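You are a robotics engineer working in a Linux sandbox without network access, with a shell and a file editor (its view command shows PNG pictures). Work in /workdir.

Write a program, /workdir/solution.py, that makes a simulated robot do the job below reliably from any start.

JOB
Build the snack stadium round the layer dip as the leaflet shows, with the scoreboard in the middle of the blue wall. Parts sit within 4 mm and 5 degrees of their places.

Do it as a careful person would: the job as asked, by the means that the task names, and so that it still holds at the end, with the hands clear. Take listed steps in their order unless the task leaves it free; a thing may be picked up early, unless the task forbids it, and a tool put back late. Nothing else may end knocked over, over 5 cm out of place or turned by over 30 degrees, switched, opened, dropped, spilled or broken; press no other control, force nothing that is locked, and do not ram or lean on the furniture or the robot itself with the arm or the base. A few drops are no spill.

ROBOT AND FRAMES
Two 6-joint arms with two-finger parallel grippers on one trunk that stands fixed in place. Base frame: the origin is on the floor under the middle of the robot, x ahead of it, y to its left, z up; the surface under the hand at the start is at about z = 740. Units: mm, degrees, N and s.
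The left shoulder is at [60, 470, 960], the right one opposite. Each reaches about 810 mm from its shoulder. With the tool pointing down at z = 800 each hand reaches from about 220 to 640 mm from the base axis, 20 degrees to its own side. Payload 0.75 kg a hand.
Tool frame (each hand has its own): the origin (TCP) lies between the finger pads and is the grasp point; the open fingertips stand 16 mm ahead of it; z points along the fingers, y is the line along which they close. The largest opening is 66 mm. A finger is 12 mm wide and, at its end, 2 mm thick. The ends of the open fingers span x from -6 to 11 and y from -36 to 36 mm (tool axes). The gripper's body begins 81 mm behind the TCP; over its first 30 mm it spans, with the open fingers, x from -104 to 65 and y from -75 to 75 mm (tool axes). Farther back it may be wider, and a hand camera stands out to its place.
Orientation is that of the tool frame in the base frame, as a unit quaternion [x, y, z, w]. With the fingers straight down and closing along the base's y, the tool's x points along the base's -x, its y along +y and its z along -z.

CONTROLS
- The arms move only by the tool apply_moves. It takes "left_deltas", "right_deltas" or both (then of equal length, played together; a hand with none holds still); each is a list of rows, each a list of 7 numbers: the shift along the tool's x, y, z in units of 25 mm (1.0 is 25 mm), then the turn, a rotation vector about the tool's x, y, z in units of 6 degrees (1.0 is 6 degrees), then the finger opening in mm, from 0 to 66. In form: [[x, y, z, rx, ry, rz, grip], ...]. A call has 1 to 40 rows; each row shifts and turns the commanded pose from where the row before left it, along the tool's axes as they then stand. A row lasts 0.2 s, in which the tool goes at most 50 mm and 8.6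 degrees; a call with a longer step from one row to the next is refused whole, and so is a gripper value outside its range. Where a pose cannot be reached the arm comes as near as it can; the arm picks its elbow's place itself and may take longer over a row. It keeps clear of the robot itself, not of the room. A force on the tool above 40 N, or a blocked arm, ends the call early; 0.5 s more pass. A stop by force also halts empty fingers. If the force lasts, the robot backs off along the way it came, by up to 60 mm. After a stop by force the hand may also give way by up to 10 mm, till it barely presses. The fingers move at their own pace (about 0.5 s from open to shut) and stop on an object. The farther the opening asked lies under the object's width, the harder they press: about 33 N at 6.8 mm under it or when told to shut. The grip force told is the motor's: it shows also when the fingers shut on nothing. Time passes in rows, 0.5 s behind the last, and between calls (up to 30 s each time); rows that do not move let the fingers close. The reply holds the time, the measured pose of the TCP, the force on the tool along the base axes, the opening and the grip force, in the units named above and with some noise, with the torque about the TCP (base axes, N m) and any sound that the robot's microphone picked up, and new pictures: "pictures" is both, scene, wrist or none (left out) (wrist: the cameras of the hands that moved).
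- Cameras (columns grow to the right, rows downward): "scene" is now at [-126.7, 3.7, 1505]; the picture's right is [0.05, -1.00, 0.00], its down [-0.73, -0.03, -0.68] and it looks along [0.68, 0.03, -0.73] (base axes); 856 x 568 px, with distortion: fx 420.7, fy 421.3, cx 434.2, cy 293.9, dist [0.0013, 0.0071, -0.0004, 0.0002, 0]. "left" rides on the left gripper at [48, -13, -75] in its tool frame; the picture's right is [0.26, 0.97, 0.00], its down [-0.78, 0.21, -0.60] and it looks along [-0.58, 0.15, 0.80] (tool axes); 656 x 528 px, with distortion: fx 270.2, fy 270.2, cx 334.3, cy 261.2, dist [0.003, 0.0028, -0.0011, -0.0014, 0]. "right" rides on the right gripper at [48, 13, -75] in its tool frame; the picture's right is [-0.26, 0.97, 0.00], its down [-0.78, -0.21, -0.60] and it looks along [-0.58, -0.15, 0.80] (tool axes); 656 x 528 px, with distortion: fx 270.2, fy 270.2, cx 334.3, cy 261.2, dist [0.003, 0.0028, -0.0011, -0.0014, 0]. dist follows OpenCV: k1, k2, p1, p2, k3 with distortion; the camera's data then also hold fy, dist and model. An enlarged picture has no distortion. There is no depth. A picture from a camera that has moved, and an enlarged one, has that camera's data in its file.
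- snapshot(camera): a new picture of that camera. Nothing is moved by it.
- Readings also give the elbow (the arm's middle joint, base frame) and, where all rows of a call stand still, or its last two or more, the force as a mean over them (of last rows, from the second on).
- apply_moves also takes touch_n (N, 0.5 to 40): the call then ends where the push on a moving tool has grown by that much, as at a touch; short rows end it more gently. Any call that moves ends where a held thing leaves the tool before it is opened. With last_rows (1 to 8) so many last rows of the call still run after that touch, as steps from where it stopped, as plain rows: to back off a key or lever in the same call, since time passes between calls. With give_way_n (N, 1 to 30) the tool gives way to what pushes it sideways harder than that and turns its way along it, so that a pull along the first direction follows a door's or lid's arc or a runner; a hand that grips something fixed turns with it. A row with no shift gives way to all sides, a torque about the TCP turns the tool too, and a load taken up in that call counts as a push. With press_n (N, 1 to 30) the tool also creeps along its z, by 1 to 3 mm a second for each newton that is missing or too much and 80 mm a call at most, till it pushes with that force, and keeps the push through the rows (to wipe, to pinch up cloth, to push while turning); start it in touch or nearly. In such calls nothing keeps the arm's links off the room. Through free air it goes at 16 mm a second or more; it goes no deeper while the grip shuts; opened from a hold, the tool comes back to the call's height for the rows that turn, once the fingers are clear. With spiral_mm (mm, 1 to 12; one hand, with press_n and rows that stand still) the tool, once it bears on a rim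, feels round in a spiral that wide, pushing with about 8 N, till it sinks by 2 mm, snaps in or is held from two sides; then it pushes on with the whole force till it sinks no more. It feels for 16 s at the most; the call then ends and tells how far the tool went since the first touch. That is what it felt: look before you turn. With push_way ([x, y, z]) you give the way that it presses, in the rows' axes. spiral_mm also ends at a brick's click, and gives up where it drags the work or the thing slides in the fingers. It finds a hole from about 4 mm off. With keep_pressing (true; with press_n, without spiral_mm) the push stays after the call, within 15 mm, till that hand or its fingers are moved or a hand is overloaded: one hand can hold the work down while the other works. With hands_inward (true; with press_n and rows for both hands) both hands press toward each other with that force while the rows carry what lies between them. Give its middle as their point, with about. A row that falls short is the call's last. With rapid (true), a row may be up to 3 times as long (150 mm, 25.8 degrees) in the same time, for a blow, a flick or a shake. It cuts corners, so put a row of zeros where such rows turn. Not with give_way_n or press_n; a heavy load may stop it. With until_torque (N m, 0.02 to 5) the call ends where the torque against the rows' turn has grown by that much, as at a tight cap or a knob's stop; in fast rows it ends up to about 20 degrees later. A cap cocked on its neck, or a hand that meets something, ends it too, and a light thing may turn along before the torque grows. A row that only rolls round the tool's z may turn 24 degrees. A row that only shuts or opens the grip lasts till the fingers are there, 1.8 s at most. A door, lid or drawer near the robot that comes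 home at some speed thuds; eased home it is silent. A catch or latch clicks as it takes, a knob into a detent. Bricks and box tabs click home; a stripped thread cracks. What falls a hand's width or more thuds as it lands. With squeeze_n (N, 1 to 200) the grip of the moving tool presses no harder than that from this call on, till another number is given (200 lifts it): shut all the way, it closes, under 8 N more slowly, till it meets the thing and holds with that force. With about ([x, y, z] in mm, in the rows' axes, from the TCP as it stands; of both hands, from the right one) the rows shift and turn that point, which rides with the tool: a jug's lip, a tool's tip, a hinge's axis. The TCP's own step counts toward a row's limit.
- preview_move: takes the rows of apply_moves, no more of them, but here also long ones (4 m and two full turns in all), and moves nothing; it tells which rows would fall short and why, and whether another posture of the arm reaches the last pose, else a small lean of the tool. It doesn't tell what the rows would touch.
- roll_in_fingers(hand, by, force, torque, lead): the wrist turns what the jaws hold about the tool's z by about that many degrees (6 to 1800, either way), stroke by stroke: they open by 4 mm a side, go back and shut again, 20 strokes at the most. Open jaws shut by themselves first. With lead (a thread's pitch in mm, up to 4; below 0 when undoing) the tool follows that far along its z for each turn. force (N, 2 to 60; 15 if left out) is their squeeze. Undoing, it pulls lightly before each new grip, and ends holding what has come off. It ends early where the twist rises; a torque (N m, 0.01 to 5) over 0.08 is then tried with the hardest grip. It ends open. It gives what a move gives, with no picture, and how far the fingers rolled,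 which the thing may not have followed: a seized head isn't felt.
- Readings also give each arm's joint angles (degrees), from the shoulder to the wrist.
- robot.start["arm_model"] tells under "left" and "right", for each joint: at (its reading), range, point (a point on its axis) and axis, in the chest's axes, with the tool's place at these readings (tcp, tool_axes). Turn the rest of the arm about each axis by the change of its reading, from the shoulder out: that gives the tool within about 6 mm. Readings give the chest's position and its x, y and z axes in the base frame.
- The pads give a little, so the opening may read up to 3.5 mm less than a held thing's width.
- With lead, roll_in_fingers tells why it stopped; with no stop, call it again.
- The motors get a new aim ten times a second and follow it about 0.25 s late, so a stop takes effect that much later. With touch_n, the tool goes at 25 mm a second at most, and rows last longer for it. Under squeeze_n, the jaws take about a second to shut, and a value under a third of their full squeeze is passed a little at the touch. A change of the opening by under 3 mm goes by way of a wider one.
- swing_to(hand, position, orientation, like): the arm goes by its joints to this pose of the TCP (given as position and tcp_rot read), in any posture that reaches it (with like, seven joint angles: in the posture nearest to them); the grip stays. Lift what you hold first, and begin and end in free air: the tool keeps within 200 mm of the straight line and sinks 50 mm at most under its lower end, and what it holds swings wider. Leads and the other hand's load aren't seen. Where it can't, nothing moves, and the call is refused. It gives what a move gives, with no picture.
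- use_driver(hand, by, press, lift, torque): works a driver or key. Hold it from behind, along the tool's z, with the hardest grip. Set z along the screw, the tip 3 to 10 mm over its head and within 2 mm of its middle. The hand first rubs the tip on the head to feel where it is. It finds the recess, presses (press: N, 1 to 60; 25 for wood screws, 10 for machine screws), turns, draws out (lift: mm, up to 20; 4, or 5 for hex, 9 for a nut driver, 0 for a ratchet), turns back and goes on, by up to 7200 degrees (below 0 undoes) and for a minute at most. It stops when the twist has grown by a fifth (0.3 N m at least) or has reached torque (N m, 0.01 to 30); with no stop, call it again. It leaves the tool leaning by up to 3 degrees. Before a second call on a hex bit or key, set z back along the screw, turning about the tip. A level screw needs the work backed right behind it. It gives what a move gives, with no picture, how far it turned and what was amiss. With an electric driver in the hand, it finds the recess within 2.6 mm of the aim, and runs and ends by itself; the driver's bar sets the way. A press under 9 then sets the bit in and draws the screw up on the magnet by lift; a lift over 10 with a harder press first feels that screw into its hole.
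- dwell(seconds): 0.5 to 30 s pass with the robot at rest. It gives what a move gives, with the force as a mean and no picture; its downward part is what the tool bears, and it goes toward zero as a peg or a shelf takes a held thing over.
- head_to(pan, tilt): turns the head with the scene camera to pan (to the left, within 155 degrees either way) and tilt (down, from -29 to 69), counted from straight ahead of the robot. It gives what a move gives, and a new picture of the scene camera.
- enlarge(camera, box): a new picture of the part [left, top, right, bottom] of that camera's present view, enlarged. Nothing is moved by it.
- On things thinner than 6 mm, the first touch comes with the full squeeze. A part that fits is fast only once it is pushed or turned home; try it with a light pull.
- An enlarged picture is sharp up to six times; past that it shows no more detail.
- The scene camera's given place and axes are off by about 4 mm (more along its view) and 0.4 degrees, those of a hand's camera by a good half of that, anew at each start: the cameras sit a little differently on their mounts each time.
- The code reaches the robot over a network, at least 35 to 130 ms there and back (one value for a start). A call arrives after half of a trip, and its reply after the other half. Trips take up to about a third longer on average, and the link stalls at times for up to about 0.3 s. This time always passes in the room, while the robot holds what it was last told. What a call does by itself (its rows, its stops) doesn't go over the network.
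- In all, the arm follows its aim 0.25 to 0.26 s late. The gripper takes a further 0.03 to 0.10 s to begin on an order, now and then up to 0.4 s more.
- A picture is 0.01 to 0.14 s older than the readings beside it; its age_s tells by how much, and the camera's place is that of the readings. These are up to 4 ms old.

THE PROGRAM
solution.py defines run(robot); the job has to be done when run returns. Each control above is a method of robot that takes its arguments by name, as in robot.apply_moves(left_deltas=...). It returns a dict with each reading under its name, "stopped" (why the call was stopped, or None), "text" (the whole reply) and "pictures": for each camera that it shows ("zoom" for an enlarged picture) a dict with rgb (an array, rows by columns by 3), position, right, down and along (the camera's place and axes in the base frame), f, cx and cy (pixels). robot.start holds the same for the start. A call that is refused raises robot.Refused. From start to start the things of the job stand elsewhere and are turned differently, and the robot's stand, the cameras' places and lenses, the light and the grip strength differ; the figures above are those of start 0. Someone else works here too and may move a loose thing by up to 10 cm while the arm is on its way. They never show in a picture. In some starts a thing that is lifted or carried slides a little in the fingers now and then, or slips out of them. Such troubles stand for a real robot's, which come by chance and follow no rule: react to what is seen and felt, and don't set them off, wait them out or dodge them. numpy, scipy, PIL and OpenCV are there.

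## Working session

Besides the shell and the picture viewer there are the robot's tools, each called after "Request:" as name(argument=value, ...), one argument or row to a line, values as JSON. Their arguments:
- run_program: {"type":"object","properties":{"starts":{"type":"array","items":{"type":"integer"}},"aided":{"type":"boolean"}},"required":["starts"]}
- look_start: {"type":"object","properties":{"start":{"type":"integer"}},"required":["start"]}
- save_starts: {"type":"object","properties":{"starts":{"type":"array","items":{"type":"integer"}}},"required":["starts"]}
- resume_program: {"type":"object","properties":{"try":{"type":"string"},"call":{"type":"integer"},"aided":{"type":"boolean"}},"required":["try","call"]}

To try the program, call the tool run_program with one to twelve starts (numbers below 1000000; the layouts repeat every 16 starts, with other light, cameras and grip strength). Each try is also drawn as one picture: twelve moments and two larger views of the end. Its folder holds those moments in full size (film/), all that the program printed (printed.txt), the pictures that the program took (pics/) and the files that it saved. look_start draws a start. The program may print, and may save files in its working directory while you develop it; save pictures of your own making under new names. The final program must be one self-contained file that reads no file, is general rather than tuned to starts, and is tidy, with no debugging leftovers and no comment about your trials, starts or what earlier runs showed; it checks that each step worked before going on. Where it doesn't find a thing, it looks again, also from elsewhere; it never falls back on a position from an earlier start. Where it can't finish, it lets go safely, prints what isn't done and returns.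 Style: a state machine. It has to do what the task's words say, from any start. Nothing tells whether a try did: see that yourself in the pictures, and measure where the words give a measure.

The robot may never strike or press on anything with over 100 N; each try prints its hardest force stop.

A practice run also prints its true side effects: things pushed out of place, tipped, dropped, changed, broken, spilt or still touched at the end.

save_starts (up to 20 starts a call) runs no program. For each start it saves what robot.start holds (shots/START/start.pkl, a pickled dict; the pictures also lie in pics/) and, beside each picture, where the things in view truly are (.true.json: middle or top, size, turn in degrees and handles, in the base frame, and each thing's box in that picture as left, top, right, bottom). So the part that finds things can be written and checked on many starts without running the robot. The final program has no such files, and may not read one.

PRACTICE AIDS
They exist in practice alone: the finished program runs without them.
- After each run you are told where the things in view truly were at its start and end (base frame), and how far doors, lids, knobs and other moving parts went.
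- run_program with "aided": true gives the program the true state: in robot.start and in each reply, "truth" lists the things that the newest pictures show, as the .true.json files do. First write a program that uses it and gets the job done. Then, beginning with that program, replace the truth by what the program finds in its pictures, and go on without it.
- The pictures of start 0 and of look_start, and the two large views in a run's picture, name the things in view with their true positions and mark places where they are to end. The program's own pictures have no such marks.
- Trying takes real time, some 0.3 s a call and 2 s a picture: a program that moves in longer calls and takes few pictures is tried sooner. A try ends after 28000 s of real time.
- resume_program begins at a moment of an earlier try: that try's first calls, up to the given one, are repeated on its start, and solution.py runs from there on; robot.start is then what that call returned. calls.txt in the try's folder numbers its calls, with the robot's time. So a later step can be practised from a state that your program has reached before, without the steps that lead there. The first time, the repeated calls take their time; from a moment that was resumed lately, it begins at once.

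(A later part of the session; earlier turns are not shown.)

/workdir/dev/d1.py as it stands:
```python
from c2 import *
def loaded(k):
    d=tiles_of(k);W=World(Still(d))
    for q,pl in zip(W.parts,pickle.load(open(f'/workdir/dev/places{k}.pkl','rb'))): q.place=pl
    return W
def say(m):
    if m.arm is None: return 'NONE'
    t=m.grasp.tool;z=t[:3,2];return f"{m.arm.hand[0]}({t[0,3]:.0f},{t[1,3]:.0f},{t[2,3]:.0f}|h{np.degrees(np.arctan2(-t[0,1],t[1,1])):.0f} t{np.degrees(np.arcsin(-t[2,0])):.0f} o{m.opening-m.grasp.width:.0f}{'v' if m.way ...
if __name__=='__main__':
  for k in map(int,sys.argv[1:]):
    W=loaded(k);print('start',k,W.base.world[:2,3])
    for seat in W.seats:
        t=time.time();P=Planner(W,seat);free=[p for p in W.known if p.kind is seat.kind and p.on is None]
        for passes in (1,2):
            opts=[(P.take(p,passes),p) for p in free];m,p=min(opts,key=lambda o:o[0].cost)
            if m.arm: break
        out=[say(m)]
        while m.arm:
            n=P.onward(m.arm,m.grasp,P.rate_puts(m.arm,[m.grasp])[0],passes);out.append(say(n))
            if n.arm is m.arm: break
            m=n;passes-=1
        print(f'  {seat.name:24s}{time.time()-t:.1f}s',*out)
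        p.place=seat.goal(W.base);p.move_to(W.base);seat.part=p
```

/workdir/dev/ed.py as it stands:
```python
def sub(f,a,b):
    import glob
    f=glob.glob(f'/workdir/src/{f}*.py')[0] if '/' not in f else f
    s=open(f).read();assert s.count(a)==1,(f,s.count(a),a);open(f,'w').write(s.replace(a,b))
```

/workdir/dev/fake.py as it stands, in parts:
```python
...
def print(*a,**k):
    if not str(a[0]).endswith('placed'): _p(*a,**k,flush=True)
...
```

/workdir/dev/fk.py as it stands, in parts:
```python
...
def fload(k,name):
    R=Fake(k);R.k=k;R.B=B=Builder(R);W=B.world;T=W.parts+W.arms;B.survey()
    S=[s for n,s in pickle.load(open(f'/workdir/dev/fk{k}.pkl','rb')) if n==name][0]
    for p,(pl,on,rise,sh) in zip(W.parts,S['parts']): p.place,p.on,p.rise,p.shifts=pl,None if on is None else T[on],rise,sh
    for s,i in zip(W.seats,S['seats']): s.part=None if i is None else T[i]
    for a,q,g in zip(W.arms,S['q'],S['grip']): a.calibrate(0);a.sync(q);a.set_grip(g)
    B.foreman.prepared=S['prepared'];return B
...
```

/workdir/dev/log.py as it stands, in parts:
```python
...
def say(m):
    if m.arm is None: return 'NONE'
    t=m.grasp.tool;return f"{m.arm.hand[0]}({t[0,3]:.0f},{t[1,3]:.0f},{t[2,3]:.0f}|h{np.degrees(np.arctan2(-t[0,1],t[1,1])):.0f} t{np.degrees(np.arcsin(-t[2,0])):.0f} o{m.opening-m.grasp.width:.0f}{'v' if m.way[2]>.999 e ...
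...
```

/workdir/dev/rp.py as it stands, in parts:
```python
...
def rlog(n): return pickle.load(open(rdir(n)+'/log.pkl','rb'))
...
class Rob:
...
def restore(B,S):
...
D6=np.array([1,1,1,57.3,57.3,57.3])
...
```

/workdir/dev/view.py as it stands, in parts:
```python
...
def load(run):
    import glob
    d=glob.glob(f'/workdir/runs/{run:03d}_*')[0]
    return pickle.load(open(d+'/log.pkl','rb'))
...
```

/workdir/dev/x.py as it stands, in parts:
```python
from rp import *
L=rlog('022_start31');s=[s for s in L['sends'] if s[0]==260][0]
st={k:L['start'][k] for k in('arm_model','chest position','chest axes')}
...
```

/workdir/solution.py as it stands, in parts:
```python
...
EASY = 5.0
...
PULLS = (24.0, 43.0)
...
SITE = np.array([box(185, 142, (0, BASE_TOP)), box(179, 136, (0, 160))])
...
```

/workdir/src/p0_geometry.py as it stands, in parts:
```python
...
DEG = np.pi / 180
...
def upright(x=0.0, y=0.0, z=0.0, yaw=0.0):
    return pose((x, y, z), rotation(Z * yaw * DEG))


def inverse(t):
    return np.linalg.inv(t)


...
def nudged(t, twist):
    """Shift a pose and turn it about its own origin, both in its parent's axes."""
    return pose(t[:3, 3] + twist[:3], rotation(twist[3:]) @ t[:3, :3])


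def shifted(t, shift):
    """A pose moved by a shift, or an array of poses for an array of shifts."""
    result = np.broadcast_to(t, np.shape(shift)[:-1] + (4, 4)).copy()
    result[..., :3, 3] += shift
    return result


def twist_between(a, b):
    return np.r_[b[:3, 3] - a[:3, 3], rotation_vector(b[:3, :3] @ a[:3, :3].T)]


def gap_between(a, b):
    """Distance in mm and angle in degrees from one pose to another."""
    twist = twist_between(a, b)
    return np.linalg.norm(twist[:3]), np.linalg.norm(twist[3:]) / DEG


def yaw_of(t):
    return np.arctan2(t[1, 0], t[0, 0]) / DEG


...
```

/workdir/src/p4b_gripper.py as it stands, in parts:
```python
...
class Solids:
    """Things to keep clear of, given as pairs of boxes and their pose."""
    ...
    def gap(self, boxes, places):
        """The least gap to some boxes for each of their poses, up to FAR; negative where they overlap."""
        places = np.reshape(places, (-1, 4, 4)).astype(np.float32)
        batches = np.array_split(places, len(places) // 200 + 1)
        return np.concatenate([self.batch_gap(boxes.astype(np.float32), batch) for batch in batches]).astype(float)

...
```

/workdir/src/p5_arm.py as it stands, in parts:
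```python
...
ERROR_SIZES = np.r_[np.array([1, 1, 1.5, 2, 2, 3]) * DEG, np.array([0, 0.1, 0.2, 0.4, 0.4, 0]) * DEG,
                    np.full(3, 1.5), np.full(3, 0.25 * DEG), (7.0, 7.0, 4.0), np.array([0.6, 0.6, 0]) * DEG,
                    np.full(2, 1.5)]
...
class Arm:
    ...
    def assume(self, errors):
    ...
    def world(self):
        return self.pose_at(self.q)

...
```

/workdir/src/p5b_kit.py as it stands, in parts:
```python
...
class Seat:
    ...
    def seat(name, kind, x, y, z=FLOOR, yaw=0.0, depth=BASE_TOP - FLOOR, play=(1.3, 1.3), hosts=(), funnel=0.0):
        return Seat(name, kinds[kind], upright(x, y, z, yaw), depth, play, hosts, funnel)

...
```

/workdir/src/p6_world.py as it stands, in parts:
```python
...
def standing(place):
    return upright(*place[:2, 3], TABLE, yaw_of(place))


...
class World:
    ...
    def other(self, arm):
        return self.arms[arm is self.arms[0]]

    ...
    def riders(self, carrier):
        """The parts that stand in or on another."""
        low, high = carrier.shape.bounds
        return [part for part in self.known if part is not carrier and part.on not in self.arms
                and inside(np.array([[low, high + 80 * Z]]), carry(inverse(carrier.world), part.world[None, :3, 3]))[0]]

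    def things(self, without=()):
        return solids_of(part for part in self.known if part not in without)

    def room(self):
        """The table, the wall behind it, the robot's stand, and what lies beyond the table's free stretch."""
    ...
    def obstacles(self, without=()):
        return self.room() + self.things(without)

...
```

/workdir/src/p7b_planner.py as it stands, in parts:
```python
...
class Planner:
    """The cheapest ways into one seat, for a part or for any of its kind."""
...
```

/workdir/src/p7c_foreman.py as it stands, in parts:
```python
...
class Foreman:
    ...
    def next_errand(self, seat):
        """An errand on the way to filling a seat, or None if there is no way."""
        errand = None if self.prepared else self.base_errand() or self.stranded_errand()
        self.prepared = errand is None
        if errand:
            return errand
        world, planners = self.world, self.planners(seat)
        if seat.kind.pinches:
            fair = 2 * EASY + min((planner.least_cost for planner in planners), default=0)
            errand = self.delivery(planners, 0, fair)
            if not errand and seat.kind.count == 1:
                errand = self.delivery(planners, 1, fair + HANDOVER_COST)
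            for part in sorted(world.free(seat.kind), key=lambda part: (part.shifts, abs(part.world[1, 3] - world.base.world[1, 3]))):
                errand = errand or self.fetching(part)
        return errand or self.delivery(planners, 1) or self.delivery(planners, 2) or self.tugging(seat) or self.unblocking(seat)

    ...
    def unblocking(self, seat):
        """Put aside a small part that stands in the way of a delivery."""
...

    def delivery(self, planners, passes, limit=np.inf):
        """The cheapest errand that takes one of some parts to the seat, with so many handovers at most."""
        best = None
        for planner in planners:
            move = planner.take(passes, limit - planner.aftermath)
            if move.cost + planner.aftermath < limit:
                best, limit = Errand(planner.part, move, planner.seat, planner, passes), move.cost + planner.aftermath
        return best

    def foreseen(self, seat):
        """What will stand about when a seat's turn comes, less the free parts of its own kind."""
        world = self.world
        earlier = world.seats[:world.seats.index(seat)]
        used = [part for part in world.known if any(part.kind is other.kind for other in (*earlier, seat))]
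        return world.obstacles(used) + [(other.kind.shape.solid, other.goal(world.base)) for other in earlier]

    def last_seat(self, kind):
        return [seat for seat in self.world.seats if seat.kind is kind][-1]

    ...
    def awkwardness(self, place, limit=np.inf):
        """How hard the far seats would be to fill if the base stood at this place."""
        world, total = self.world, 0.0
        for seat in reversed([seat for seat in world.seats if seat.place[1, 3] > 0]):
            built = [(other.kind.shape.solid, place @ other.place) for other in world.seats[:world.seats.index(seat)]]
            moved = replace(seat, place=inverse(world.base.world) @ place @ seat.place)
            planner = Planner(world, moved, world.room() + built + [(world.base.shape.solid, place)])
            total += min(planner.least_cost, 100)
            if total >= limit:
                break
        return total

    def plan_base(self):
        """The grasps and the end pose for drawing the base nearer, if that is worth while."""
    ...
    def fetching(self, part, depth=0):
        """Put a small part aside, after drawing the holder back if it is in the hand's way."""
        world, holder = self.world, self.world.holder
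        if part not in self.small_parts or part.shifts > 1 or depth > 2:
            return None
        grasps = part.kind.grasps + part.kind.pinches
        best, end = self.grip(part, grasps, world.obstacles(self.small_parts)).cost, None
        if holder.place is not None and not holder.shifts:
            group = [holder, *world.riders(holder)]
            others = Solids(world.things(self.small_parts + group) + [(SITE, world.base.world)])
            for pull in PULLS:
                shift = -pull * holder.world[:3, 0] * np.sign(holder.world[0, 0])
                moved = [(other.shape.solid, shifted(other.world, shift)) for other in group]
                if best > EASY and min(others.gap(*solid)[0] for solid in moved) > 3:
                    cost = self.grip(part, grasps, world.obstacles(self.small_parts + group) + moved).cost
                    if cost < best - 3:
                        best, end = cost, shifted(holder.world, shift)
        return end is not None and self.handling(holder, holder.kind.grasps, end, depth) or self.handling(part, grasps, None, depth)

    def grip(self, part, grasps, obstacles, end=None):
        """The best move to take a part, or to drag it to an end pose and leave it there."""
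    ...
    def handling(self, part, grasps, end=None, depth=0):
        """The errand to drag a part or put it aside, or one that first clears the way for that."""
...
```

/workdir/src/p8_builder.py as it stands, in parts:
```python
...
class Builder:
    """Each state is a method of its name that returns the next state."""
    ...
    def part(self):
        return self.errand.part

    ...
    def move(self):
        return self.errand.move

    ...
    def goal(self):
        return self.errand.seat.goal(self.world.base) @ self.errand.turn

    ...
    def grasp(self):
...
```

View /workdir/v/a.jpg

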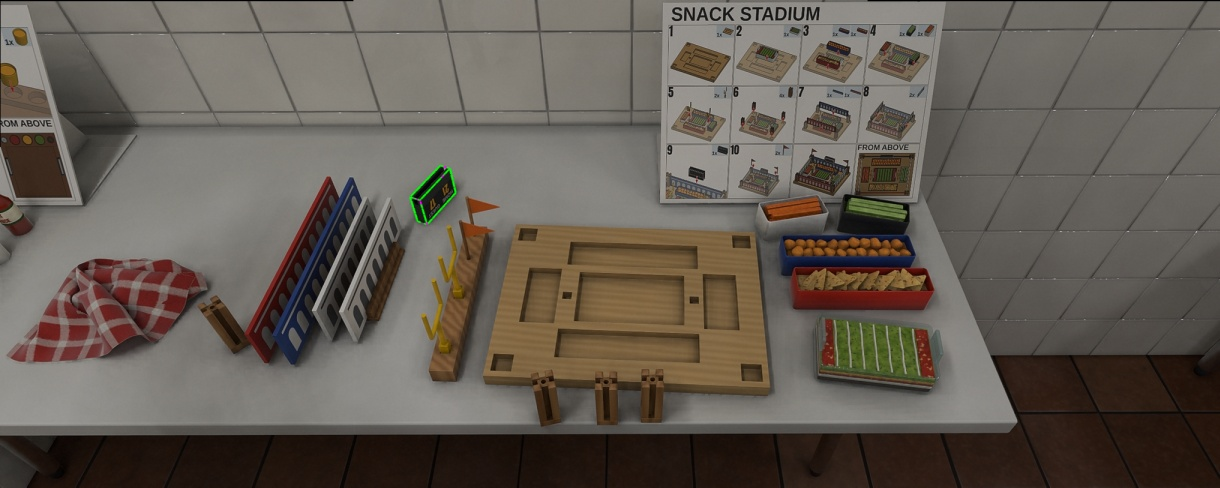

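```bash
cd /workdir/dev; export OMP_NUM_THREADS=1; cat > t.py <<'E'
from rp import *
for n,k in [('020_start7',3),('021_start18',14),('021_start23',5),('021_start26',14),('021_start28',22),('022_start20',212),('022_start31',35),('022_start34',14),('022_start42',14),('025_start36',209),('025_start47',35),('025_start63',36)]:
    L=rlog(n);looks={l['n']:l for l in L['looks']}
    B=Builder(Rob(L['start']));W=B.world;F=B.foreman
    try:
        restore(B,looks[k+1]['S']);p=W.parts[-1];hold=p.place if p.on else None
        restore(B,looks[k]['S'])
    except Exception as e: print(n,'x',repr(e));continue
    arm=p.on
    place=standing(arm.world@hold) if hold is not None else looks[k+1]['S']['parts'][-1][0]
    p.on,p.place=None,place;arm.load=0
    ob=W.obstacles([p])
    print(n,place[:2,3].round(),round(yaw_of(place)),'square',say(F.grip(p,p.kind.grasps,ob)),'pinch',say(F.grip(p,p.kind.pinches,ob)),'later',say(F.grip(p,p.kind.grasps,F.foreseen(F.last_seat(p.kind)))))
E
python3 t.py
```

```text
020_start7 [687.  97.] 137 square l(28,0,47|h180 t45 o16v)1.9 pinch l(33,-0,48|h180 t45 o16v)3.3 later l(28,0,47|h180 t40 o16v)2.5
021_start18 [713.  78.] 130 square l(42,0,47|h180 t50 o16v)6.3 pinch l(34,-0,46|h180 t55 o16v)6.6 later l(42,0,47|h180 t50 o16v)6.3
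021_start23 [691. 102.] 139 square l(28,0,47|h180 t45 o16v)2.0 pinch l(33,-0,48|h180 t45 o16v)3.4 later l(28,0,47|h180 t40 o16v)2.7
021_start26 [690. 166.] 116 square l(42,0,47|h180 t30 o16v)6.5 pinch l(31,0,49|h-170 t35 o16v)5.1 later l(28,0,36|h180 t50 o16v)2.0
021_start28 [745. 146.] -1 square l(-42,0,47|h-0 t55 o16v)5.2 pinch l(-35,1,46|h-10 t55 o16v)5.7 later NONE
022_start20 [628.  30.] -41 square l(-28,0,36|h-0 t35 o16v)1.5 pinch l(-31,0,49|h-0 t35 o16v)3.1 later l(-28,0,36|h-0 t35 o16v)1.5
022_start31 [757. 285.] 153 square l(28,0,36|h180 t40 o16v)1.3 pinch l(31,-0,49|h180 t35 o16v)3.4 later l(28,0,36|h180 t40 o16v)1.3
022_start34 [718.  68.] 131 square l(42,0,47|h180 t50 o16v)5.5 pinch l(34,-0,46|h180 t55 o16v)6.0 later l(42,0,47|h180 t50 o16v)5.5
022_start42 [692. 168.] 114 square l(42,0,47|h180 t30 o16v)9.0 pinch l(31,0,49|h-160 t35 o16z)4.2 later l(42,0,36|h180 t50 o16v)2.4
025_start36 [628.  22.] -43 square l(-28,0,47|h-0 t40 o16v)1.6 pinch l(-31,0,49|h-0 t35 o16v)3.4 later l(-28,0,47|h-0 t40 o16v)1.6
025_start47 [764. 280.] 154 square l(28,0,36|h180 t40 o16v)1.7 pinch l(33,-0,48|h180 t45 o16v)4.1 later l(28,0,36|h180 t40 o16v)1.7
025_start63 [722. 311.] 156 square l(0,0,36|h180 t35 o16v)0.4 pinch l(29,-0,51|h-10 t-25 o16z)4.0 later l(0,0,36|h180 t35 o16v)0.3
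```

```bash
cd /workdir/dev; export OMP_NUM_THREADS=1; cat > e.py <<'E'
from ed import sub
sub('p8','''        self.errand.held = square if arm.width < square.width + 1 else move.grasp
''','''        self.errand.held = square if arm.width < square.width + 1 else move.grasp
        if gap_between(self.errand.held.tool, move.grasp.tool)[1] > MOST_SKEW:
            # A part that has turned this far is held by its very edge: leave it there and grasp it anew.
            part.place = self.errand.end = standing(arm.world @ inverse(square.tool))
''')
sub('p8','''MOST_LAG = 6.0
''','''MOST_LAG = 6.0
MOST_SKEW = 55.0
''')
E
python3 e.py; (timeout 500 python3 fk.py 15 > o1 2>&1 & timeout 500 python3 fk.py 4 > o2 2>&1; wait); cut -c1-190 o1; tail -n 4 o2 | cut -c1-200; grep -n "base" o2 | cut -c1-200
```

```text
start 15
    72 corner post[347. 165.]->aside [13s] l(0,0,36|h-0 t-0 o16v)0.0  [2s] l(0,0,36|h-0 t-0 o16v)0.1 (array([310., 150.]), 15) 
   103 base[524.  -5.]->drag[-44. -10.  -5.] [0s] l(60,-125,31|h180 t-40 o16v)0.6  
   129 corner post[354. 273.]->aside [3s] l(0,0,46|h-90 t-0 o16v)0.0  [2s] l(0,0,46|h-90 t-0 o16v)0.2 (array([325., 650.]), 15) 
   166 corner post[310. 150.]->aside [4s] l(0,0,36|h180 t-0 o16v)0.0  [3s] l(0,0,36|h180 t-0 o16v)0.1 (array([370., 600.]), 105) 
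   202 holder[517. 237.]->drag[-45.   2.   0.] [2s] l(125,0,25|h180 t40 o16v)0.9  
   228 corner post[713. 132.]->aside [1s] l(0,0,74|h-0 t60 o16z)3.5  [3s] l(0,0,74|h-0 t60 o16v)0.1 (array([310., 150.]), 60) 
   267 scoreboard[722. 277.]->aside [2s] l(31,3,49|h-140 t35 o16v)13.7 pinch [1s] l(31,-0,49|h180 t35 o16v)8.2 (array([295., 250.]), 75) 
   300 dip dish[ 402. -326.]->dip dish [2s] r(-72,0,57|h-90 t-0 o16v)1.2  [0s] r(-72,0,57|h-90 t-0 o16v)2.6  
   341 blue tray[ 583. -326.]->blue tray [1s] r(-45,0,43|h-0 t30 o10v)10.9  [0s] r(-45,0,43|h-0 t30 o4z)4.7     !! near RELEASE right dip dish hand -0.1 cargo 9.0

   378 red tray[ 516. -334.]->red tray [2s] r(0,0,39|h-0 t10 o16z)4.7  [0s] r(0,0,39|h-0 t10 o4v)4.0  
   410 white tray[ 664. -259.]->drag[-85. -31.   0.] [2s] r(0,3,41|h180 t-19 o14v)3.1 pinch 
   439 white tray[ 579. -290.]->white tray [9s] r(-15,0,33|h180 t-30 o16v)14.0  [0s] l(30,0,39|h180 t40 o16z)13.6  [0s] l(30,0,39|h180 t40 o10v)1.9  
   517 black tray[ 664. -387.]->black tray [1s] r(-15,0,39|h-0 t30 o16z)2.7  [0s] r(-15,0,39|h-0 t30 o10v)1.5  
   556 goal post[391. 243.]->left goal post [7s] l(0,25,82|h-90 t20 o16z)3.5  [0s] l(0,25,82|h-90 t20 o16v)2.5     !! near ALIGN left dip dish hand 25.0 cargo -1.4

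   596 goal post[487. 240.]->right goal post [3s] l(0,-25,82|h-90 t-0 o16v)15.6  [0s] r(0,25,82|h-90 t60 o16z)14.8  [0s] r(0,25,82|h-90 t60 o16v)3.2  
   657 corner post[370. 600.]->far left corner post [2s] l(0,0,60|h-0 t30 o16v)2.2  [0s] l(0,0,60|h-0 t30 o10z)1.8  
   702 corner post[310. 150.]->far right corner post [2s] r(0,0,46|h-0 t30 o16z)0.2  [0s] r(0,0,46|h-0 t30 o16v)0.0  
   747 corner post[437. 537.]->near right corner post [3s] l(0,0,46|h-90 t50 o16v)1.4  [0s] l(0,0,46|h-90 t50 o16v)0.9  
   790 corner post[325. 650.]->near left corner post [2s] l(0,0,46|h90 t30 o16v)0.2  [0s] l(0,0,46|h90 t30 o16v)0.0  
   834 blue wall[552. 438.]->blue wall [0s] l(0,0,50|h180 t-10 o10z)20.4  [0s] r(100,0,58|h180 t30 o16z)19.4  [0s] r(100,0,58|h180 t30 o16v)6.4  
   895 red wall[554. 473.]->red wall [2s] l(0,0,58|h180 t10 o16z)1.0  [0s] l(0,0,58|h180 t10 o16v)0.0  
   936 white wall[548. 366.]->left white wall [25s] l(0,0,58|h180 t10 o16v)1.2  [0s] l(0,0,58|h180 t10 o16v)0.0  
   972 white wall[550. 401.]->right white wall [10s] l(-40,0,50|h180 t-10 o16v)14.7  [0s] r(60,0,58|h180 t30 o16z)14.3  [0s] r(60,0,58|h180 t30 o16v)2.5  
  1033 scoreboard[295. 250.]->scoreboard [1s] r(-28,0,47|h-0 t50 o16v)8.2  [0s] r(-28,0,47|h-0 t50 o16z)2.5  
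  1069 pennant[602. 232.]->left pennant [4s] l(0,0,55|h-0 t60 o16z)5.8  [0s] l(0,0,55|h-0 t60 o16v)5.0  
  1106 pennant[553. 235.]->right pennant [2s] l(0,0,86|h-0 t-0 o16v)15.6  [0s] r(0,0,46|h-0 t80 o16z)15.6  [0s] r(0,0,46|h-0 t80 o16v)2.8  The stadium is built.

== 15 seats 18 sim 1173 calls 536 pics 504 cpu 138
   751 corner post[280. 225.]->aside [3s] l(0,0,46|h-0 t-0 o16v)0.0  [1s] l(0,0,46|h-0 t-0 o16v)15.0 (array([280., 200.]), 90) 
   789 corner post[355. 350.]->aside [3s] l(0,0,46|h90 t-0 o16v)0.0  [1s] l(0,0,46|h90 t-0 o16v)15.0 (array([355., 350.]), 0) CHOOSE: no corner post can be brought to its place

== 4 seats 7 sim 820 calls 425 pics 361 cpu 138
3:   105 base[ 482. -162.]->drag[-35.   8.   4.] [0s] r(-60,-125,31|h-0 t-40 o16v)0.7  
```

```bash
cd /workdir/dev; cut -c1-210 o2; cat fk.py; grep "ERRAND" ../runs/025_start36/log.txt | cut -c1-130
```

```text
start 4
    71 corner post[292.   9.]->aside [40s] l(0,0,36|h180 t-0 o16v)0.0  [3s] l(0,0,36|h180 t-0 o16v)0.3 (array([280., 175.]), 0) 
   105 base[ 482. -162.]->drag[-35.   8.   4.] [0s] r(-60,-125,31|h-0 t-40 o16v)0.7  
   138 corner post[718. 137.]->aside [4s] l(-1,4,78|h-80 t55 o16v)4.6 pinch [3s] l(0,3,78|h-90 t55 o16v)0.1 (array([415., 350.]), -15) 
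   172 dip dish[ 355. -540.]->dip dish [4s] r(72,0,57|h-90 t-0 o16v)0.6  [0s] r(72,0,57|h-90 t-0 o16v)0.3  
   209 blue tray[ 535. -544.]->blue tray [2s] r(0,0,39|h-0 t10 o16v)4.9  [0s] r(0,0,39|h-0 t10 o4v)4.0  
   243 red tray[ 462. -478.]->red tray [3s] r(0,0,39|h-0 t10 o16z)4.7  [0s] r(0,0,39|h-0 t10 o4v)4.0  
   281 white tray[ 615. -420.]->white tray [2s] r(-15,0,39|h-0 t10 o16v)2.1  [0s] r(-15,0,39|h-0 t10 o10v)1.1  
   319 black tray[ 622. -578.]->black tray [2s] r(15,0,39|h180 t-0 o10v)4.1  [0s] r(15,0,39|h180 t-0 o10v)1.2  
   354 goal post[325.  86.]->left goal post [5s] r(0,25,82|h-90 t30 o16z)4.2  [0s] r(0,25,82|h-90 t30 o16v)3.0     !! near ALIGN right white tray hand 25.0 cargo -0.6

   390 goal post[420.  85.]->right goal post [1s] r(0,25,82|h-90 t50 o16v)6.9  [0s] r(0,25,82|h-90 t50 o16v)4.3  
   426 corner post[339. 179.]->aside [4s] l(0,0,46|h180 t-0 o16v)0.0  [1s] l(0,0,46|h180 t-0 o16v)15.0 (array([280., 225.]), -90) 
   473 corner post[542. 426.]->aside [3s] l(0,0,46|h180 t-0 o16v)0.0  [1s] l(0,0,46|h180 t-0 o16v)15.0 (array([340., 150.]), 0) 
   515 corner post[340. 150.]->aside [5s] l(0,0,36|h-0 t-0 o16v)0.0  [1s] l(0,0,36|h-0 t-0 o16v)15.0 (array([340., 150.]), 0) 
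   550 corner post[280. 175.]->aside [4s] l(0,0,74|h90 t-0 o16v)0.4  [1s] l(0,0,74|h90 t-0 o16v)15.0 (array([280., 150.]), 90) 
   598 corner post[280. 225.]->aside [3s] l(0,0,46|h90 t-0 o16v)0.0  [1s] l(0,0,46|h90 t-0 o16v)15.0 (array([280., 225.]), 0) 
   637 corner post[415. 350.]->aside [3s] l(0,0,46|h90 t-0 o16v)0.0  [1s] l(0,0,46|h90 t-0 o16v)15.0 (array([355., 350.]), 0) CHOOSE: no corner post can be brought to its place

   675 corner post[340. 150.]->aside [4s] l(0,0,36|h-0 t-0 o16v)0.0  [1s] l(0,0,36|h-0 t-0 o16v)15.0 (array([340., 150.]), 0) 
   711 corner post[280. 150.]->aside [4s] l(0,0,36|h90 t-0 o16v)0.0  [1s] l(0,0,36|h90 t-0 o16v)15.0 (array([280., 150.]), 90) 
   751 corner post[280. 225.]->aside [3s] l(0,0,46|h-0 t-0 o16v)0.0  [1s] l(0,0,46|h-0 t-0 o16v)15.0 (array([280., 200.]), 90) 
   789 corner post[355. 350.]->aside [3s] l(0,0,46|h90 t-0 o16v)0.0  [1s] l(0,0,46|h90 t-0 o16v)15.0 (array([355., 350.]), 0) CHOOSE: no corner post can be brought to its place

== 4 seats 7 sim 820 calls 425 pics 361 cpu 138
"""fake with snapshots: fk.py start  -> saves state at each CHOOSE; load(k,i) restores"""
from fake import *
import copy
def snap(B):
    W=B.world;T=W.parts+W.arms;ix=lambda t:None if t is None else T.index(t)
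    return dict(parts=[(p.place,ix(p.on),p.rise,p.shifts) for p in W.parts],seats=[ix(s.part) for s in W.seats],q=[a.q.copy() for a in W.arms],grip=[a.grip for a in W.arms],prepared=B.foreman.prepared)
def fload(k,name):
    R=Fake(k);R.k=k;R.B=B=Builder(R);W=B.world;T=W.parts+W.arms;B.survey()
    S=[s for n,s in pickle.load(open(f'/workdir/dev/fk{k}.pkl','rb')) if n==name][0]
    for p,(pl,on,rise,sh) in zip(W.parts,S['parts']): p.place,p.on,p.rise,p.shifts=pl,None if on is None else T[on],rise,sh
    for s,i in zip(W.seats,S['seats']): s.part=None if i is None else T[i]
    for a,q,g in zip(W.arms,S['q'],S['grip']): a.calibrate(0);a.sync(q);a.set_grip(g)
    B.foreman.prepared=S['prepared'];return B
if __name__=='__main__':
  old=Builder.choose;SN=[]
  def choose(s):
    SN.append((s.world.next_seat and s.world.next_seat.name,snap(s)));pickle.dump(SN,open(f'/workdir/dev/fk{s.robot.k}.pkl','wb'))
    return old(s) if s.setbacks<2 else State.DONE
  Builder.choose=choose
  rec=Builder.recover
  Builder.recover=lambda s:rec(s) if s.setbacks<2 else State.DONE
  for k in map(int,sys.argv[1:]):
    SN.clear();R=Fake(k);R.k=k;R.B=B=Builder(R);t=time.time();print('start',k,end='')
    try: B.run()
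    except Exception: traceback.print_exc()
    print(f'\n== {k} seats {sum(s.part is not None for s in B.world.seats)} sim {R.t:.0f} calls {R.calls} pics {R.pics} cpu {time.time()-t:.0f}')
ERRAND corner post[288.  10.]->aside cpu34 l(0,0,36|h180 t-0 o16v)0.0
ERRAND base[ 479. -160.]->drag cpu0 r(60,-125,31|h180 t-40 o16v)0.6
ERRAND corner post[714. 140.]->aside cpu4 l(-1,4,78|h-80 t55 o16v)4.5 pinch
ERRAND dip dish[ 353. -538.]->dip dish cpu2 r(72,0,57|h-90 t-0 o16v)0.6
ERRAND blue tray[ 534. -542.]->blue tray cpu2 r(-15,0,39|h-0 t10 o16z)5.0
ERRAND red tray[ 461. -477.]->red tray cpu2 r(0,0,39|h-0 t10 o16z)4.7
ERRAND white tray[ 614. -417.]->white tray cpu1 r(-15,0,39|h-0 t10 o16z)2.2
ERRAND black tray[ 621. -576.]->black tray cpu1 r(15,0,39|h180 t10 o10z)3.0
ERRAND goal post[320.  87.]->left goal post cpu3 r(0,-25,82|h90 t30 o16z)3.8
ERRAND goal post[413.  86.]->right goal post cpu1 r(0,25,82|h-90 t50 o16v)5.5
ERRAND corner post[335. 180.]->aside cpu3 l(0,0,60|h180 t10 o16z)0.2
ERRAND corner post[310. 148.]->far left corner post cpu1 r(0,0,60|h-0 t50 o16z)3.5
ERRAND corner post[280. 200.]->far right corner post cpu2 r(0,0,74|h-90 t40 o16v)3.7
ERRAND corner post[538. 428.]->aside cpu3 l(0,0,46|h90 t-0 o16v)0.0
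ERRAND corner post[293. 150.]->near right corner post cpu2 r(0,0,46|h-0 t30 o16z)0.2
ERRAND corner post[413. 452.]->near left corner post cpu1 l(0,0,46|h90 t20 o16z)0.1
ERRAND blue wall[478. 274.]->blue wall cpu8 l(20,0,50|h-0 t-20 o10v)14.5
ERRAND red wall[475. 310.]->red wall cpu1 l(-20,0,58|h-0 t40 o16v)3.0
ERRAND white wall[484. 202.]->left white wall cpu16 l(0,0,58|h-0 t30 o10z)2.6
ERRAND white wall[480. 238.]->right white wall cpu16 l(-40,0,50|h180 t-40 o16z)12.8
ERRAND holder[418.  86.]->drag cpu3 l(32,0,25|h-0 t10 o16v)0.2
ERRAND scoreboard[628.  53.]->aside cpu3 l(-31,3,49|h-40 t35 o16v)7.7 pinch
ERRAND scoreboard[298. 173.]->scoreboard cpu2 r(0,0,36|h180 t35 o16v)0.8
ERRAND pennant[441.  88.]->left pennant cpu8 r(0,0,86|h180 t40 o16z)25.4
ERRAND pennant[492.  88.]->right pennant cpu4 l(0,0,86|h-0 t10 o16z)16.8
```

```bash
cd /workdir/dev; export OMP_NUM_THREADS=1; cat > t.py <<'E'
from fk import *
B=fload(4,'far left corner post');W=B.world;F=B.foreman;seat=W.next_seat
print(seat.name,seat.goal(W.base)[:2,3])
for p in W.known:
    if p.on is None: print(p.name,p.world[:2,3].round(),round(yaw_of(p.world)))
def c(away):
    P=Planner(W,seat,W.obstacles(away));return [say(min(P.puts[a],key=lambda m:m.cost)) for a in W.arms]
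print('all',c([]))
for nm in('leaflet','holder','pennant','scoreboard','white wall','corner post','goal post'):
    print(nm,c([p for p in W.known if p.name==nm]))
print('none',c([p for p in W.known if p.on is None and p is not W.base]))
E
python3 t.py
```

```text
far left corner post [554.05  17.77]
base [ 447. -154.] -86
leaflet [ 668. -411.] -91
holder [422.  84.] -1
corner post [542. 426.] 32
corner post [415. 350.] -15
corner post [280. 175.] 0
corner post [339. 179.] 27
pennant [485.  85.] -89
pennant [537.  82.] -92
white wall [489. 201.] 5
white wall [485. 236.] 5
blue wall [481. 272.] 5
red wall [478. 307.] 5
scoreboard [631.  50.] 0
all ['NONE', 'NONE']
leaflet ['NONE', 'NONE']
holder ['NONE', 'NONE']
pennant ['l(0,0,60|h-0 t50 o16v)1.4', 'NONE']
scoreboard ['NONE', 'NONE']
white wall ['NONE', 'NONE']
corner post ['NONE', 'NONE']
goal post ['NONE', 'NONE']
none ['l(0,0,46|h-0 t50 o16v)0.7', 'NONE']
```

```bash
cd /workdir/dev; cat fake.py
```

```text
import lib
from d1 import *
import traceback
class Fake:
    class Refused(Exception): pass
    def __init__(s,k):
        s.d=tiles_of(k);s.start=s.d['start'];s.K={h:Linkage(s.start,h) for h in('left','right')};s.q={h:s.K[h].read(s.start,h) for h in s.K};s.w={h:66. for h in s.K};s.t=0;s.i=0;s.calls=0;s.pics=0;s.worst={}
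    def reply(s,pics={}):
        r=dict(s.start,stopped=None,time=s.t,pictures=pics);s.calls+=1
        for h,k in s.K.items():
            T=k.forward(s.q[h]);r[h+'_position']=T[:3,3].tolist();r[h+'_tcp_rot']=Rotation.from_matrix(T[:3,:3]).as_quat().tolist()
            r[h+'_joint angles']=np.insert(s.q[h]*k.sign/DEG,2,0).tolist();r[h+'_gripper_width']=s.w[h]
        return r
    def head_to(s,**k): return s.reply(s.d['head']['pictures'])
    def enlarge(s,**k): s.i+=1;s.pics+=1;return s.reply({'zoom':s.d['tiles'][(s.i-1)%6]})
    def swing_to(s,hand,position,orientation,like): s.q[hand]=s.K[hand].angles(like);s.t+=2;return s.reply()
    def apply_moves(s,pictures='none',left_deltas=None,right_deltas=None,**o):
        W=s.B.world
        for a,rows in zip(W.arms,(left_deltas,right_deltas)):
            if rows is None: continue
            h=a.hand;assert 1<=len(rows)<=40;T=s.K[h].forward(s.q[h]);qs=[]
            for r in rows:
                assert np.linalg.norm(r[:3])*25<=50 and np.linalg.norm(r[3:6])*6<=8.6
                T=T@pose(np.array(r[:3])*25,rotation(np.array(r[3:6])*6*DEG));qs.append(s.K[h].solve(T))
            g=rows[-1][6]
            if g>0: s.w[h]=g
            elif s.w[h]!=getattr(s,'shut'+h,None) or W.cargo(a) is None and s.B.state.name=='GRASP':
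                gr=s.B.errand.move.grasp;s.w[h]=(gr.squared or gr).width-.8;setattr(s,'shut'+h,s.w[h])
            s.q[h]=qs[-1];s.t+=.6+.2*len(rows);assert np.isfinite(qs).all()
            lim=s.K[h].limits;qs=np.array(qs)
            if (qs<lim[:,0]).any() or (qs>lim[:,1]).any(): print('   !! LIMIT',h,s.B.state.name,qs.min(0)/DEG,qs.max(0)/DEG)
            tools=np.array([s.K[h].forward(q) for q in qs]);c=W.cargo(a);e=s.B.errand
            for o in W.known+[W.other(a)]:
                if o is c or (e and o is e.part and g==0): continue
                S=Solids(o.solids() if o in W.arms else [(o.shape.solid,o.world)])
                gap=S.gap(hand_boxes(s.w[h],a.side),tools).min()
                cg=S.gap(c.shape.solid,tools@c.place).min() if c and s.B.state.name not in('PUSH','PECK','SET_DOWN','LIFT','TAKE_OVER') else 9
                if min(gap,cg)<1: print(f'   !! near {s.B.state.name} {h} {getattr(o,"name","arm")} hand {gap:.1f} cargo {cg:.1f}')
            if c and c.kind.level:
                ln=max(lean_of(t@c.place) for t in tools)
                if ln>3: print('   !! lean',ln)
        return s.reply()
Arm.band=lambda s,q:np.zeros((2,6))
def _look(s,pictures,doubts,anchors=(),rounds=3):
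    return {p:Seen(1,100) for p in doubts if p not in s.arms}
World.look=_look
def _hp(s,a): s.robot.pics+=1
World.hand_picture=World.scene_picture=_hp
World.close_up=lambda s,*a:None
World.locate_camera=lambda s,a:[0]
Arm.calibrate=lambda s,v:s.assume(s.errors+1e-9)
World.find_hold=lambda s,p:True
World.take_stock=lambda s,f:None
def _find_base(s,f):
    for q,pl in zip(s.parts,pickle.load(open(f'/workdir/dev/places{s.robot.k}.pkl','rb'))): q.place=pl
World.find_base=_find_base;World.level_head=World.find_lost=lambda s,f:None
_bare=World.bare
def _b(s,spots,radius):
    r=_bare(s,spots,radius)
    for q,pl in zip(s.parts,pickle.load(open(f'/workdir/dev/places{s.robot.k}.pkl','rb'))):
        if q.kind.loose and not q.kind.foot and max(gap_between(pl,q.world))>5: r|=(np.abs(carry(inverse(pl),spots+TABLE*Z)[:,:2])<q.shape.bounds[1,:2]+radius+10).all(1)&(spots[:,0]>=262+radius)
    return r
World.bare=_b
class Finder:
    def __init__(s,p): s.picture=p
lib.Finder=Finder
def traced(name):
    old=getattr(Builder,name)
    def new(s):
        s.state=State[name.upper()];t=time.time();r=old(s);t=time.time()-t;e=s.errand
        if name=='choose' and r is State.APPROACH: print(f'\n  {s.robot.t:4.0f} {e.part.name}{e.part.world[:2,3].round()}->{e.seat.name if e.seat else "drag%s"%(twist_between(e.part.world,e.end)*[1,1,1,57,57,57])[[0,1,5]].round() if e.end is not None else "aside"} [{t:.0f}s]',say(e.move),'pinch' if e.move.grasp.squared else '',end=' ')
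        if name=='route': print(f'[{t:.0f}s]',say(e.move),(e.move.place[:2,3].round(),round(yaw_of(e.move.place))) if not e.seat.depth else '',end=' ')
        if name=='inspect' or (name=='choose' and UPTO and e.seat and UPTO in e.seat.name): return State.DONE
        return r
    setattr(Builder,name,new)
for st in State:
    if st is not State.DONE: traced(st.name.lower())
_p=print
def print(*a,**k):
    if not str(a[0]).endswith('placed'): _p(*a,**k,flush=True)
import os,builtins
UPTO=os.environ.get('UPTO')
Builder.release.__globals__['print']=print
for c in Builder.release.__closure__:
    if callable(c.cell_contents): c.cell_contents.__globals__['print']=print
if __name__=='__main__':
  for k in map(int,sys.argv[1:]):
    R=Fake(k);R.k=k;R.B=B=Builder(R);t=time.time();print('start',k,end='')
    try: B.run()
    except Exception: traceback.print_exc()
    print(f'\n== {k} sim {R.t:.0f} calls {R.calls} pics {R.pics} cpu {time.time()-t:.0f}')
```

```bash
cd /workdir/dev; export OMP_NUM_THREADS=1; cat > e.py <<'E'
from ed import sub
sub('p7c','''        if seat.kind.pinches:
            fair = 2 * EASY + min((planner.least_cost for planner in planners), default=0)
''','''        fair = 2 * EASY + min((planner.least_cost for planner in planners), default=0)
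        if fair == np.inf:
            return self.unblocking(seat) or self.uncovering(seat)
        if seat.kind.pinches:
''')
sub('p7c','''    def delivery(self, planners''','''    def uncovering(self, seat):
        """Draw the holder back if it, or what stands in it, keeps the hands from a seat."""
        holder = self.world.holder
        cost, end = min(((Planner(self.world, seat, obstacles).least_cost, end) for end, obstacles in self.holder_shifts()),
                        key=lambda option: option[0], default=(np.inf, None))
        return self.handling(holder, holder.kind.grasps, end) if cost < np.inf else None

    def holder_shifts(self):
        """The poses that the holder can be drawn back to, each with the large obstacles as they would then stand."""
        world, holder = self.world, self.world.holder
        if holder.place is None or holder.shifts:
            return
        group = [holder, *world.riders(holder)]
        others = Solids(world.things(self.small_parts + group) + [(SITE, world.base.world)])
        for pull in PULLS:
            shift = -pull * holder.world[:3, 0] * np.sign(holder.world[0, 0])
            moved = [(part.shape.solid, shifted(part.world, shift)) for part in group]
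            if min(others.gap(*solid)[0] for solid in moved) > 3:
                yield shifted(holder.world, shift), world.obstacles(self.small_parts + group) + moved

    def delivery(self, planners''')
sub('p7c','''        if holder.place is not None and not holder.shifts:
            group = [holder, *world.riders(holder)]
            others = Solids(world.things(self.small_parts + group) + [(SITE, world.base.world)])
            for pull in PULLS:
                shift = -pull * holder.world[:3, 0] * np.sign(holder.world[0, 0])
                moved = [(other.shape.solid, shifted(other.world, shift)) for other in group]
                if best > EASY and min(others.gap(*solid)[0] for solid in moved) > 3:
                    cost = self.grip(part, grasps, world.obstacles(self.small_parts + group) + moved).cost
                    if cost < best - 3:
                        best, end = cost, shifted(holder.world, shift)
''','''        for place, obstacles in self.holder_shifts():
            cost = self.grip(part, grasps, obstacles).cost if best > EASY else best
            if cost < best - 3:
                best, end = cost, place
''')
sub('p7c','''    def foreseen(self, seat):
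        """What will stand about when a seat's turn comes, less the free parts of its own kind."""
        world = self.world
''','''    def foreseen(self, seat, site=None, away=()):
        """What will stand about when a seat's turn comes, less the free parts of its own kind."""
        world, base = self.world, self.world.base
        site = base.world if site is None else site
''')
sub('p7c','''        return world.obstacles(used) + [(other.kind.shape.solid, other.goal(world.base)) for other in earlier]
''','''        built = [(other.kind.shape.solid, site @ other.place) for other in earlier]
        return world.obstacles([base, *used, *away]) + [(base.shape.solid, site)] + built
''')
sub('p7c','''            built = [(other.kind.shape.solid, place @ other.place) for other in world.seats[:world.seats.index(seat)]]
''','')
sub('p7c','''            planner = Planner(world, moved, world.room() + built + [(world.base.shape.solid, place)])
            total += min(planner.least_cost, 100)
''','''            total += min(Planner(world, moved, self.foreseen(seat, place, self.small_parts)).least_cost, 100)
''')
sub('/workdir/dev/fake.py','''    for q,pl in zip(s.parts,pickle.load(open(f'/workdir/dev/places{s.robot.k}.pkl','rb'))): q.place=pl
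World.find_base''','''    for q,pl in zip(s.parts,pickle.load(open(f'/workdir/dev/places{s.robot.k}.pkl','rb'))): q.place=SHIFT@pl
import os
SEED=int(os.environ.get('SEED',0));RNG=np.random.default_rng(SEED);SHIFT=upright(*RNG.normal(size=2)*(4,4)*bool(SEED))
def _cal(s,v): s.assume(s.errors+1e-9+bool(SEED)*RNG.normal(size=26)*ERROR_SIZES*np.r_[np.full(6,.5),np.zeros(12),np.full(6,.4),0,0])
Arm.calibrate=_cal
_haul=Arm.haul
Arm.haul=lambda s,t:_haul(s,nudged(t,bool(SEED)*RNG.normal(size=6)*[1.5,1.5,0,0,0,.7*DEG]))
World.find_base''')
sub('/workdir/dev/fake.py','''max(gap_between(pl,q.world))>5:''','''max(gap_between(SHIFT@pl,q.world))>5:''')
E
python3 e.py; cat > t.py <<'E'
from fk import *
B=fload(4,'far left corner post');W=B.world;F=B.foreman;seat=W.next_seat
e=F.next_errand(seat);print(e and (e.part.name,say(e.move),e.end is not None and twist_between(e.part.world,e.end)))
E
timeout 200 python3 t.py & cat > t1.py <<'E'
from rp import *
for k in map(int,sys.argv[1:]):
    W=loaded(k);F=Foreman(W);t=time.time();p=F.plan_base();t=time.time()-t;b=W.base.world
    print(k,round(t),b[:2,3].round(),(twist_between(b,p[1])*D6)[[0,1,5]].round(1) if p else None,round(F.awkwardness(b),1),round(F.awkwardness(p[1]),1) if p else None,flush=True)
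E
timeout 400 python3 t1.py 4 15 13; wait
```

```text
('holder', 'l(-125,0,25|h180 t-0 o16v)0.0', array([-45.  ,   0.55,   0.01,   0.  ,   0.  ,   0.  ]))
4 34 [ 482. -162.] [-43.7 -10.6  -4.9] 208.6 11.3
15 11 [524.  -5.] [-43.8 -10.4  -4.8] 423.5 29.7
13 11 [507. -64.] [-43.7 -10.6  -4.9] 227.3 15.5
```

```bash
cd /workdir/dev; export OMP_NUM_THREADS=1; mkdir -p fo; for k in 4 15 13 9 0 1 2 3 5 6 7 8 10 11 12 14; do echo $k; done | xargs -P2 -I{} sh -c 'SEED=$(({}+100)) timeout 900 python3 fk.py {} > fo/a{} 2>&1'; grep -h "^==\|Trace\|[A-Z][A-Z]: " fo/a* | cut -c1-200
```

```text
Still running in the background as job /tmp/bash_jobs.1000/63b6668e5d7a (pid 13845).
```

```bash
cd /workdir/dev; cat /tmp/bash_jobs.1000/63b6668e5d7a/stdout; grep -h "base\[" fo/a* | cut -c1-100; grep -c "aside" fo/a*; grep -h "!!" fo/a* | sed 's/.*!!/!!/' | awk '{print $2,$3,$5,$6}' | sort | uniq -c | sort -rn | head -20
```

```text
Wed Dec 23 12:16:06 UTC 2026
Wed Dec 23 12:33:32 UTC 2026
== 0 seats 18 sim 1170 calls 516 pics 494 cpu 142
== 1 seats 18 sim 981 calls 431 pics 420 cpu 81
== 10 seats 18 sim 1199 calls 547 pics 517 cpu 170
== 11 seats 18 sim 1076 calls 460 pics 450 cpu 118
== 12 seats 18 sim 1157 calls 521 pics 499 cpu 146
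== 13 seats 18 sim 1132 calls 499 pics 481 cpu 90
== 14 seats 18 sim 1011 calls 426 pics 427 cpu 149
   983 pennant[602. 226.]->left pennant [2s] l(0,0,55|h-0 t60 o16z)8.5  [0s] l(0,0,55|h-0 t60 o16v)7.0  CHOOSE: no pennant can be brought to its place
CHOOSE: no pennant can be brought to its place
== 15 seats 17 sim 1028 calls 469 pics 443 cpu 105
== 2 seats 18 sim 1108 calls 500 pics 481 cpu 127
== 3 seats 18 sim 1053 calls 459 pics 450 cpu 119
== 4 seats 18 sim 1085 calls 491 pics 469 cpu 146
== 5 seats 18 sim 1102 calls 493 pics 476 cpu 119
== 6 seats 18 sim 944 calls 407 pics 402 cpu 101
== 7 seats 18 sim 987 calls 426 pics 425 cpu 118
== 8 seats 18 sim 1044 calls 466 pics 458 cpu 107
== 9 seats 18 sim 1046 calls 468 pics 458 cpu 99
   109 base[473. -60.]->drag[-44. -10.  -5.] [0s] r(60,-125,31|h180 t-40 o16v)0.6  
    72 base[478.  40.]->drag[-45.  -0.  -0.] [12s] l(0,-125,31|h-0 t-0 o16v)0.7  
   104 base[488. -63.]->drag[-44. -11.  -5.] [0s] r(60,-125,31|h180 t-40 o16v)0.6  
    72 base[482. -58.]->drag[-44. -10.  -5.] [17s] l(60,-125,31|h180 t-40 o16v)0.7  
    72 base[489. -60.]->drag[-44. -11.  -5.] [19s] l(60,-125,31|h180 t-40 o16v)0.6  
   144 base[513. -62.]->drag[-45.  -0.  -0.] [0s] r(0,-125,31|h-0 t-40 o16v)0.7  
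   103 base[528. -13.]->drag[-44. -10.  -5.] [0s] l(60,-125,31|h180 t-40 o16v)0.6     !! near GRASP 
    72 base[489. -54.]->drag[-44. -11.  -5.] [20s] l(60,-125,31|h180 t-40 o16v)0.7  
   104 base[487. -25.]->drag[-44. -10.  -5.] [0s] l(60,-125,31|h180 t-40 o16v)0.7  
   106 base[ 484. -160.]->drag[-44. -11.  -5.] [0s] r(60,-125,31|h180 t-40 o16v)0.6  
   114 base[481. -56.]->drag[-45.   0.   0.] [0s] r(0,-125,31|h180 t-0 o16v)0.7  
    72 base[449.  36.]->drag[-44.  10.   4.] [35s] l(-60,-125,31|h-0 t-0 o16v)0.7     !! near GRASP 
   105 base[495. -61.]->drag[-45.   0.   0.] [0s] r(0,-125,31|h180 t-0 o16v)0.7  
   142 base[501. -65.]->drag[-45.   1.   0.] [0s] r(0,-125,31|h180 t-0 o16v)0.7  
fo/a0:5
fo/a1:2
fo/a10:6
fo/a11:2
fo/a12:5
fo/a13:4
fo/a14:1
fo/a15:3
fo/a2:4
fo/a3:2
fo/a4:5
fo/a5:4
fo/a6:1
fo/a7:2
fo/a8:3
fo/a9:3
     58 near RELEASE dip dish
     48 near RELEASE corner post
     40 near GRASP corner post
     38 near RELEASE red tray
     27 near RELEASE blue tray
     26 near ALIGN dip dish
     23 near GRASP white wall
     22 near GRASP goal post
     20 near RELEASE white wall
     19 near RELEASE goal post
     17 near SET_DOWN corner post
     16 near RELEASE pennant hand
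     14 near TAKE_OVER pennant hand
     14 near RELEASE black tray
     14 near GRASP scoreboard hand
     13 near GRASP pennant hand
     12 near RELEASE white tray
     12 near RELEASE red wall
     12 near GRASP white tray
     11 near TAKE_OVER goal post
```

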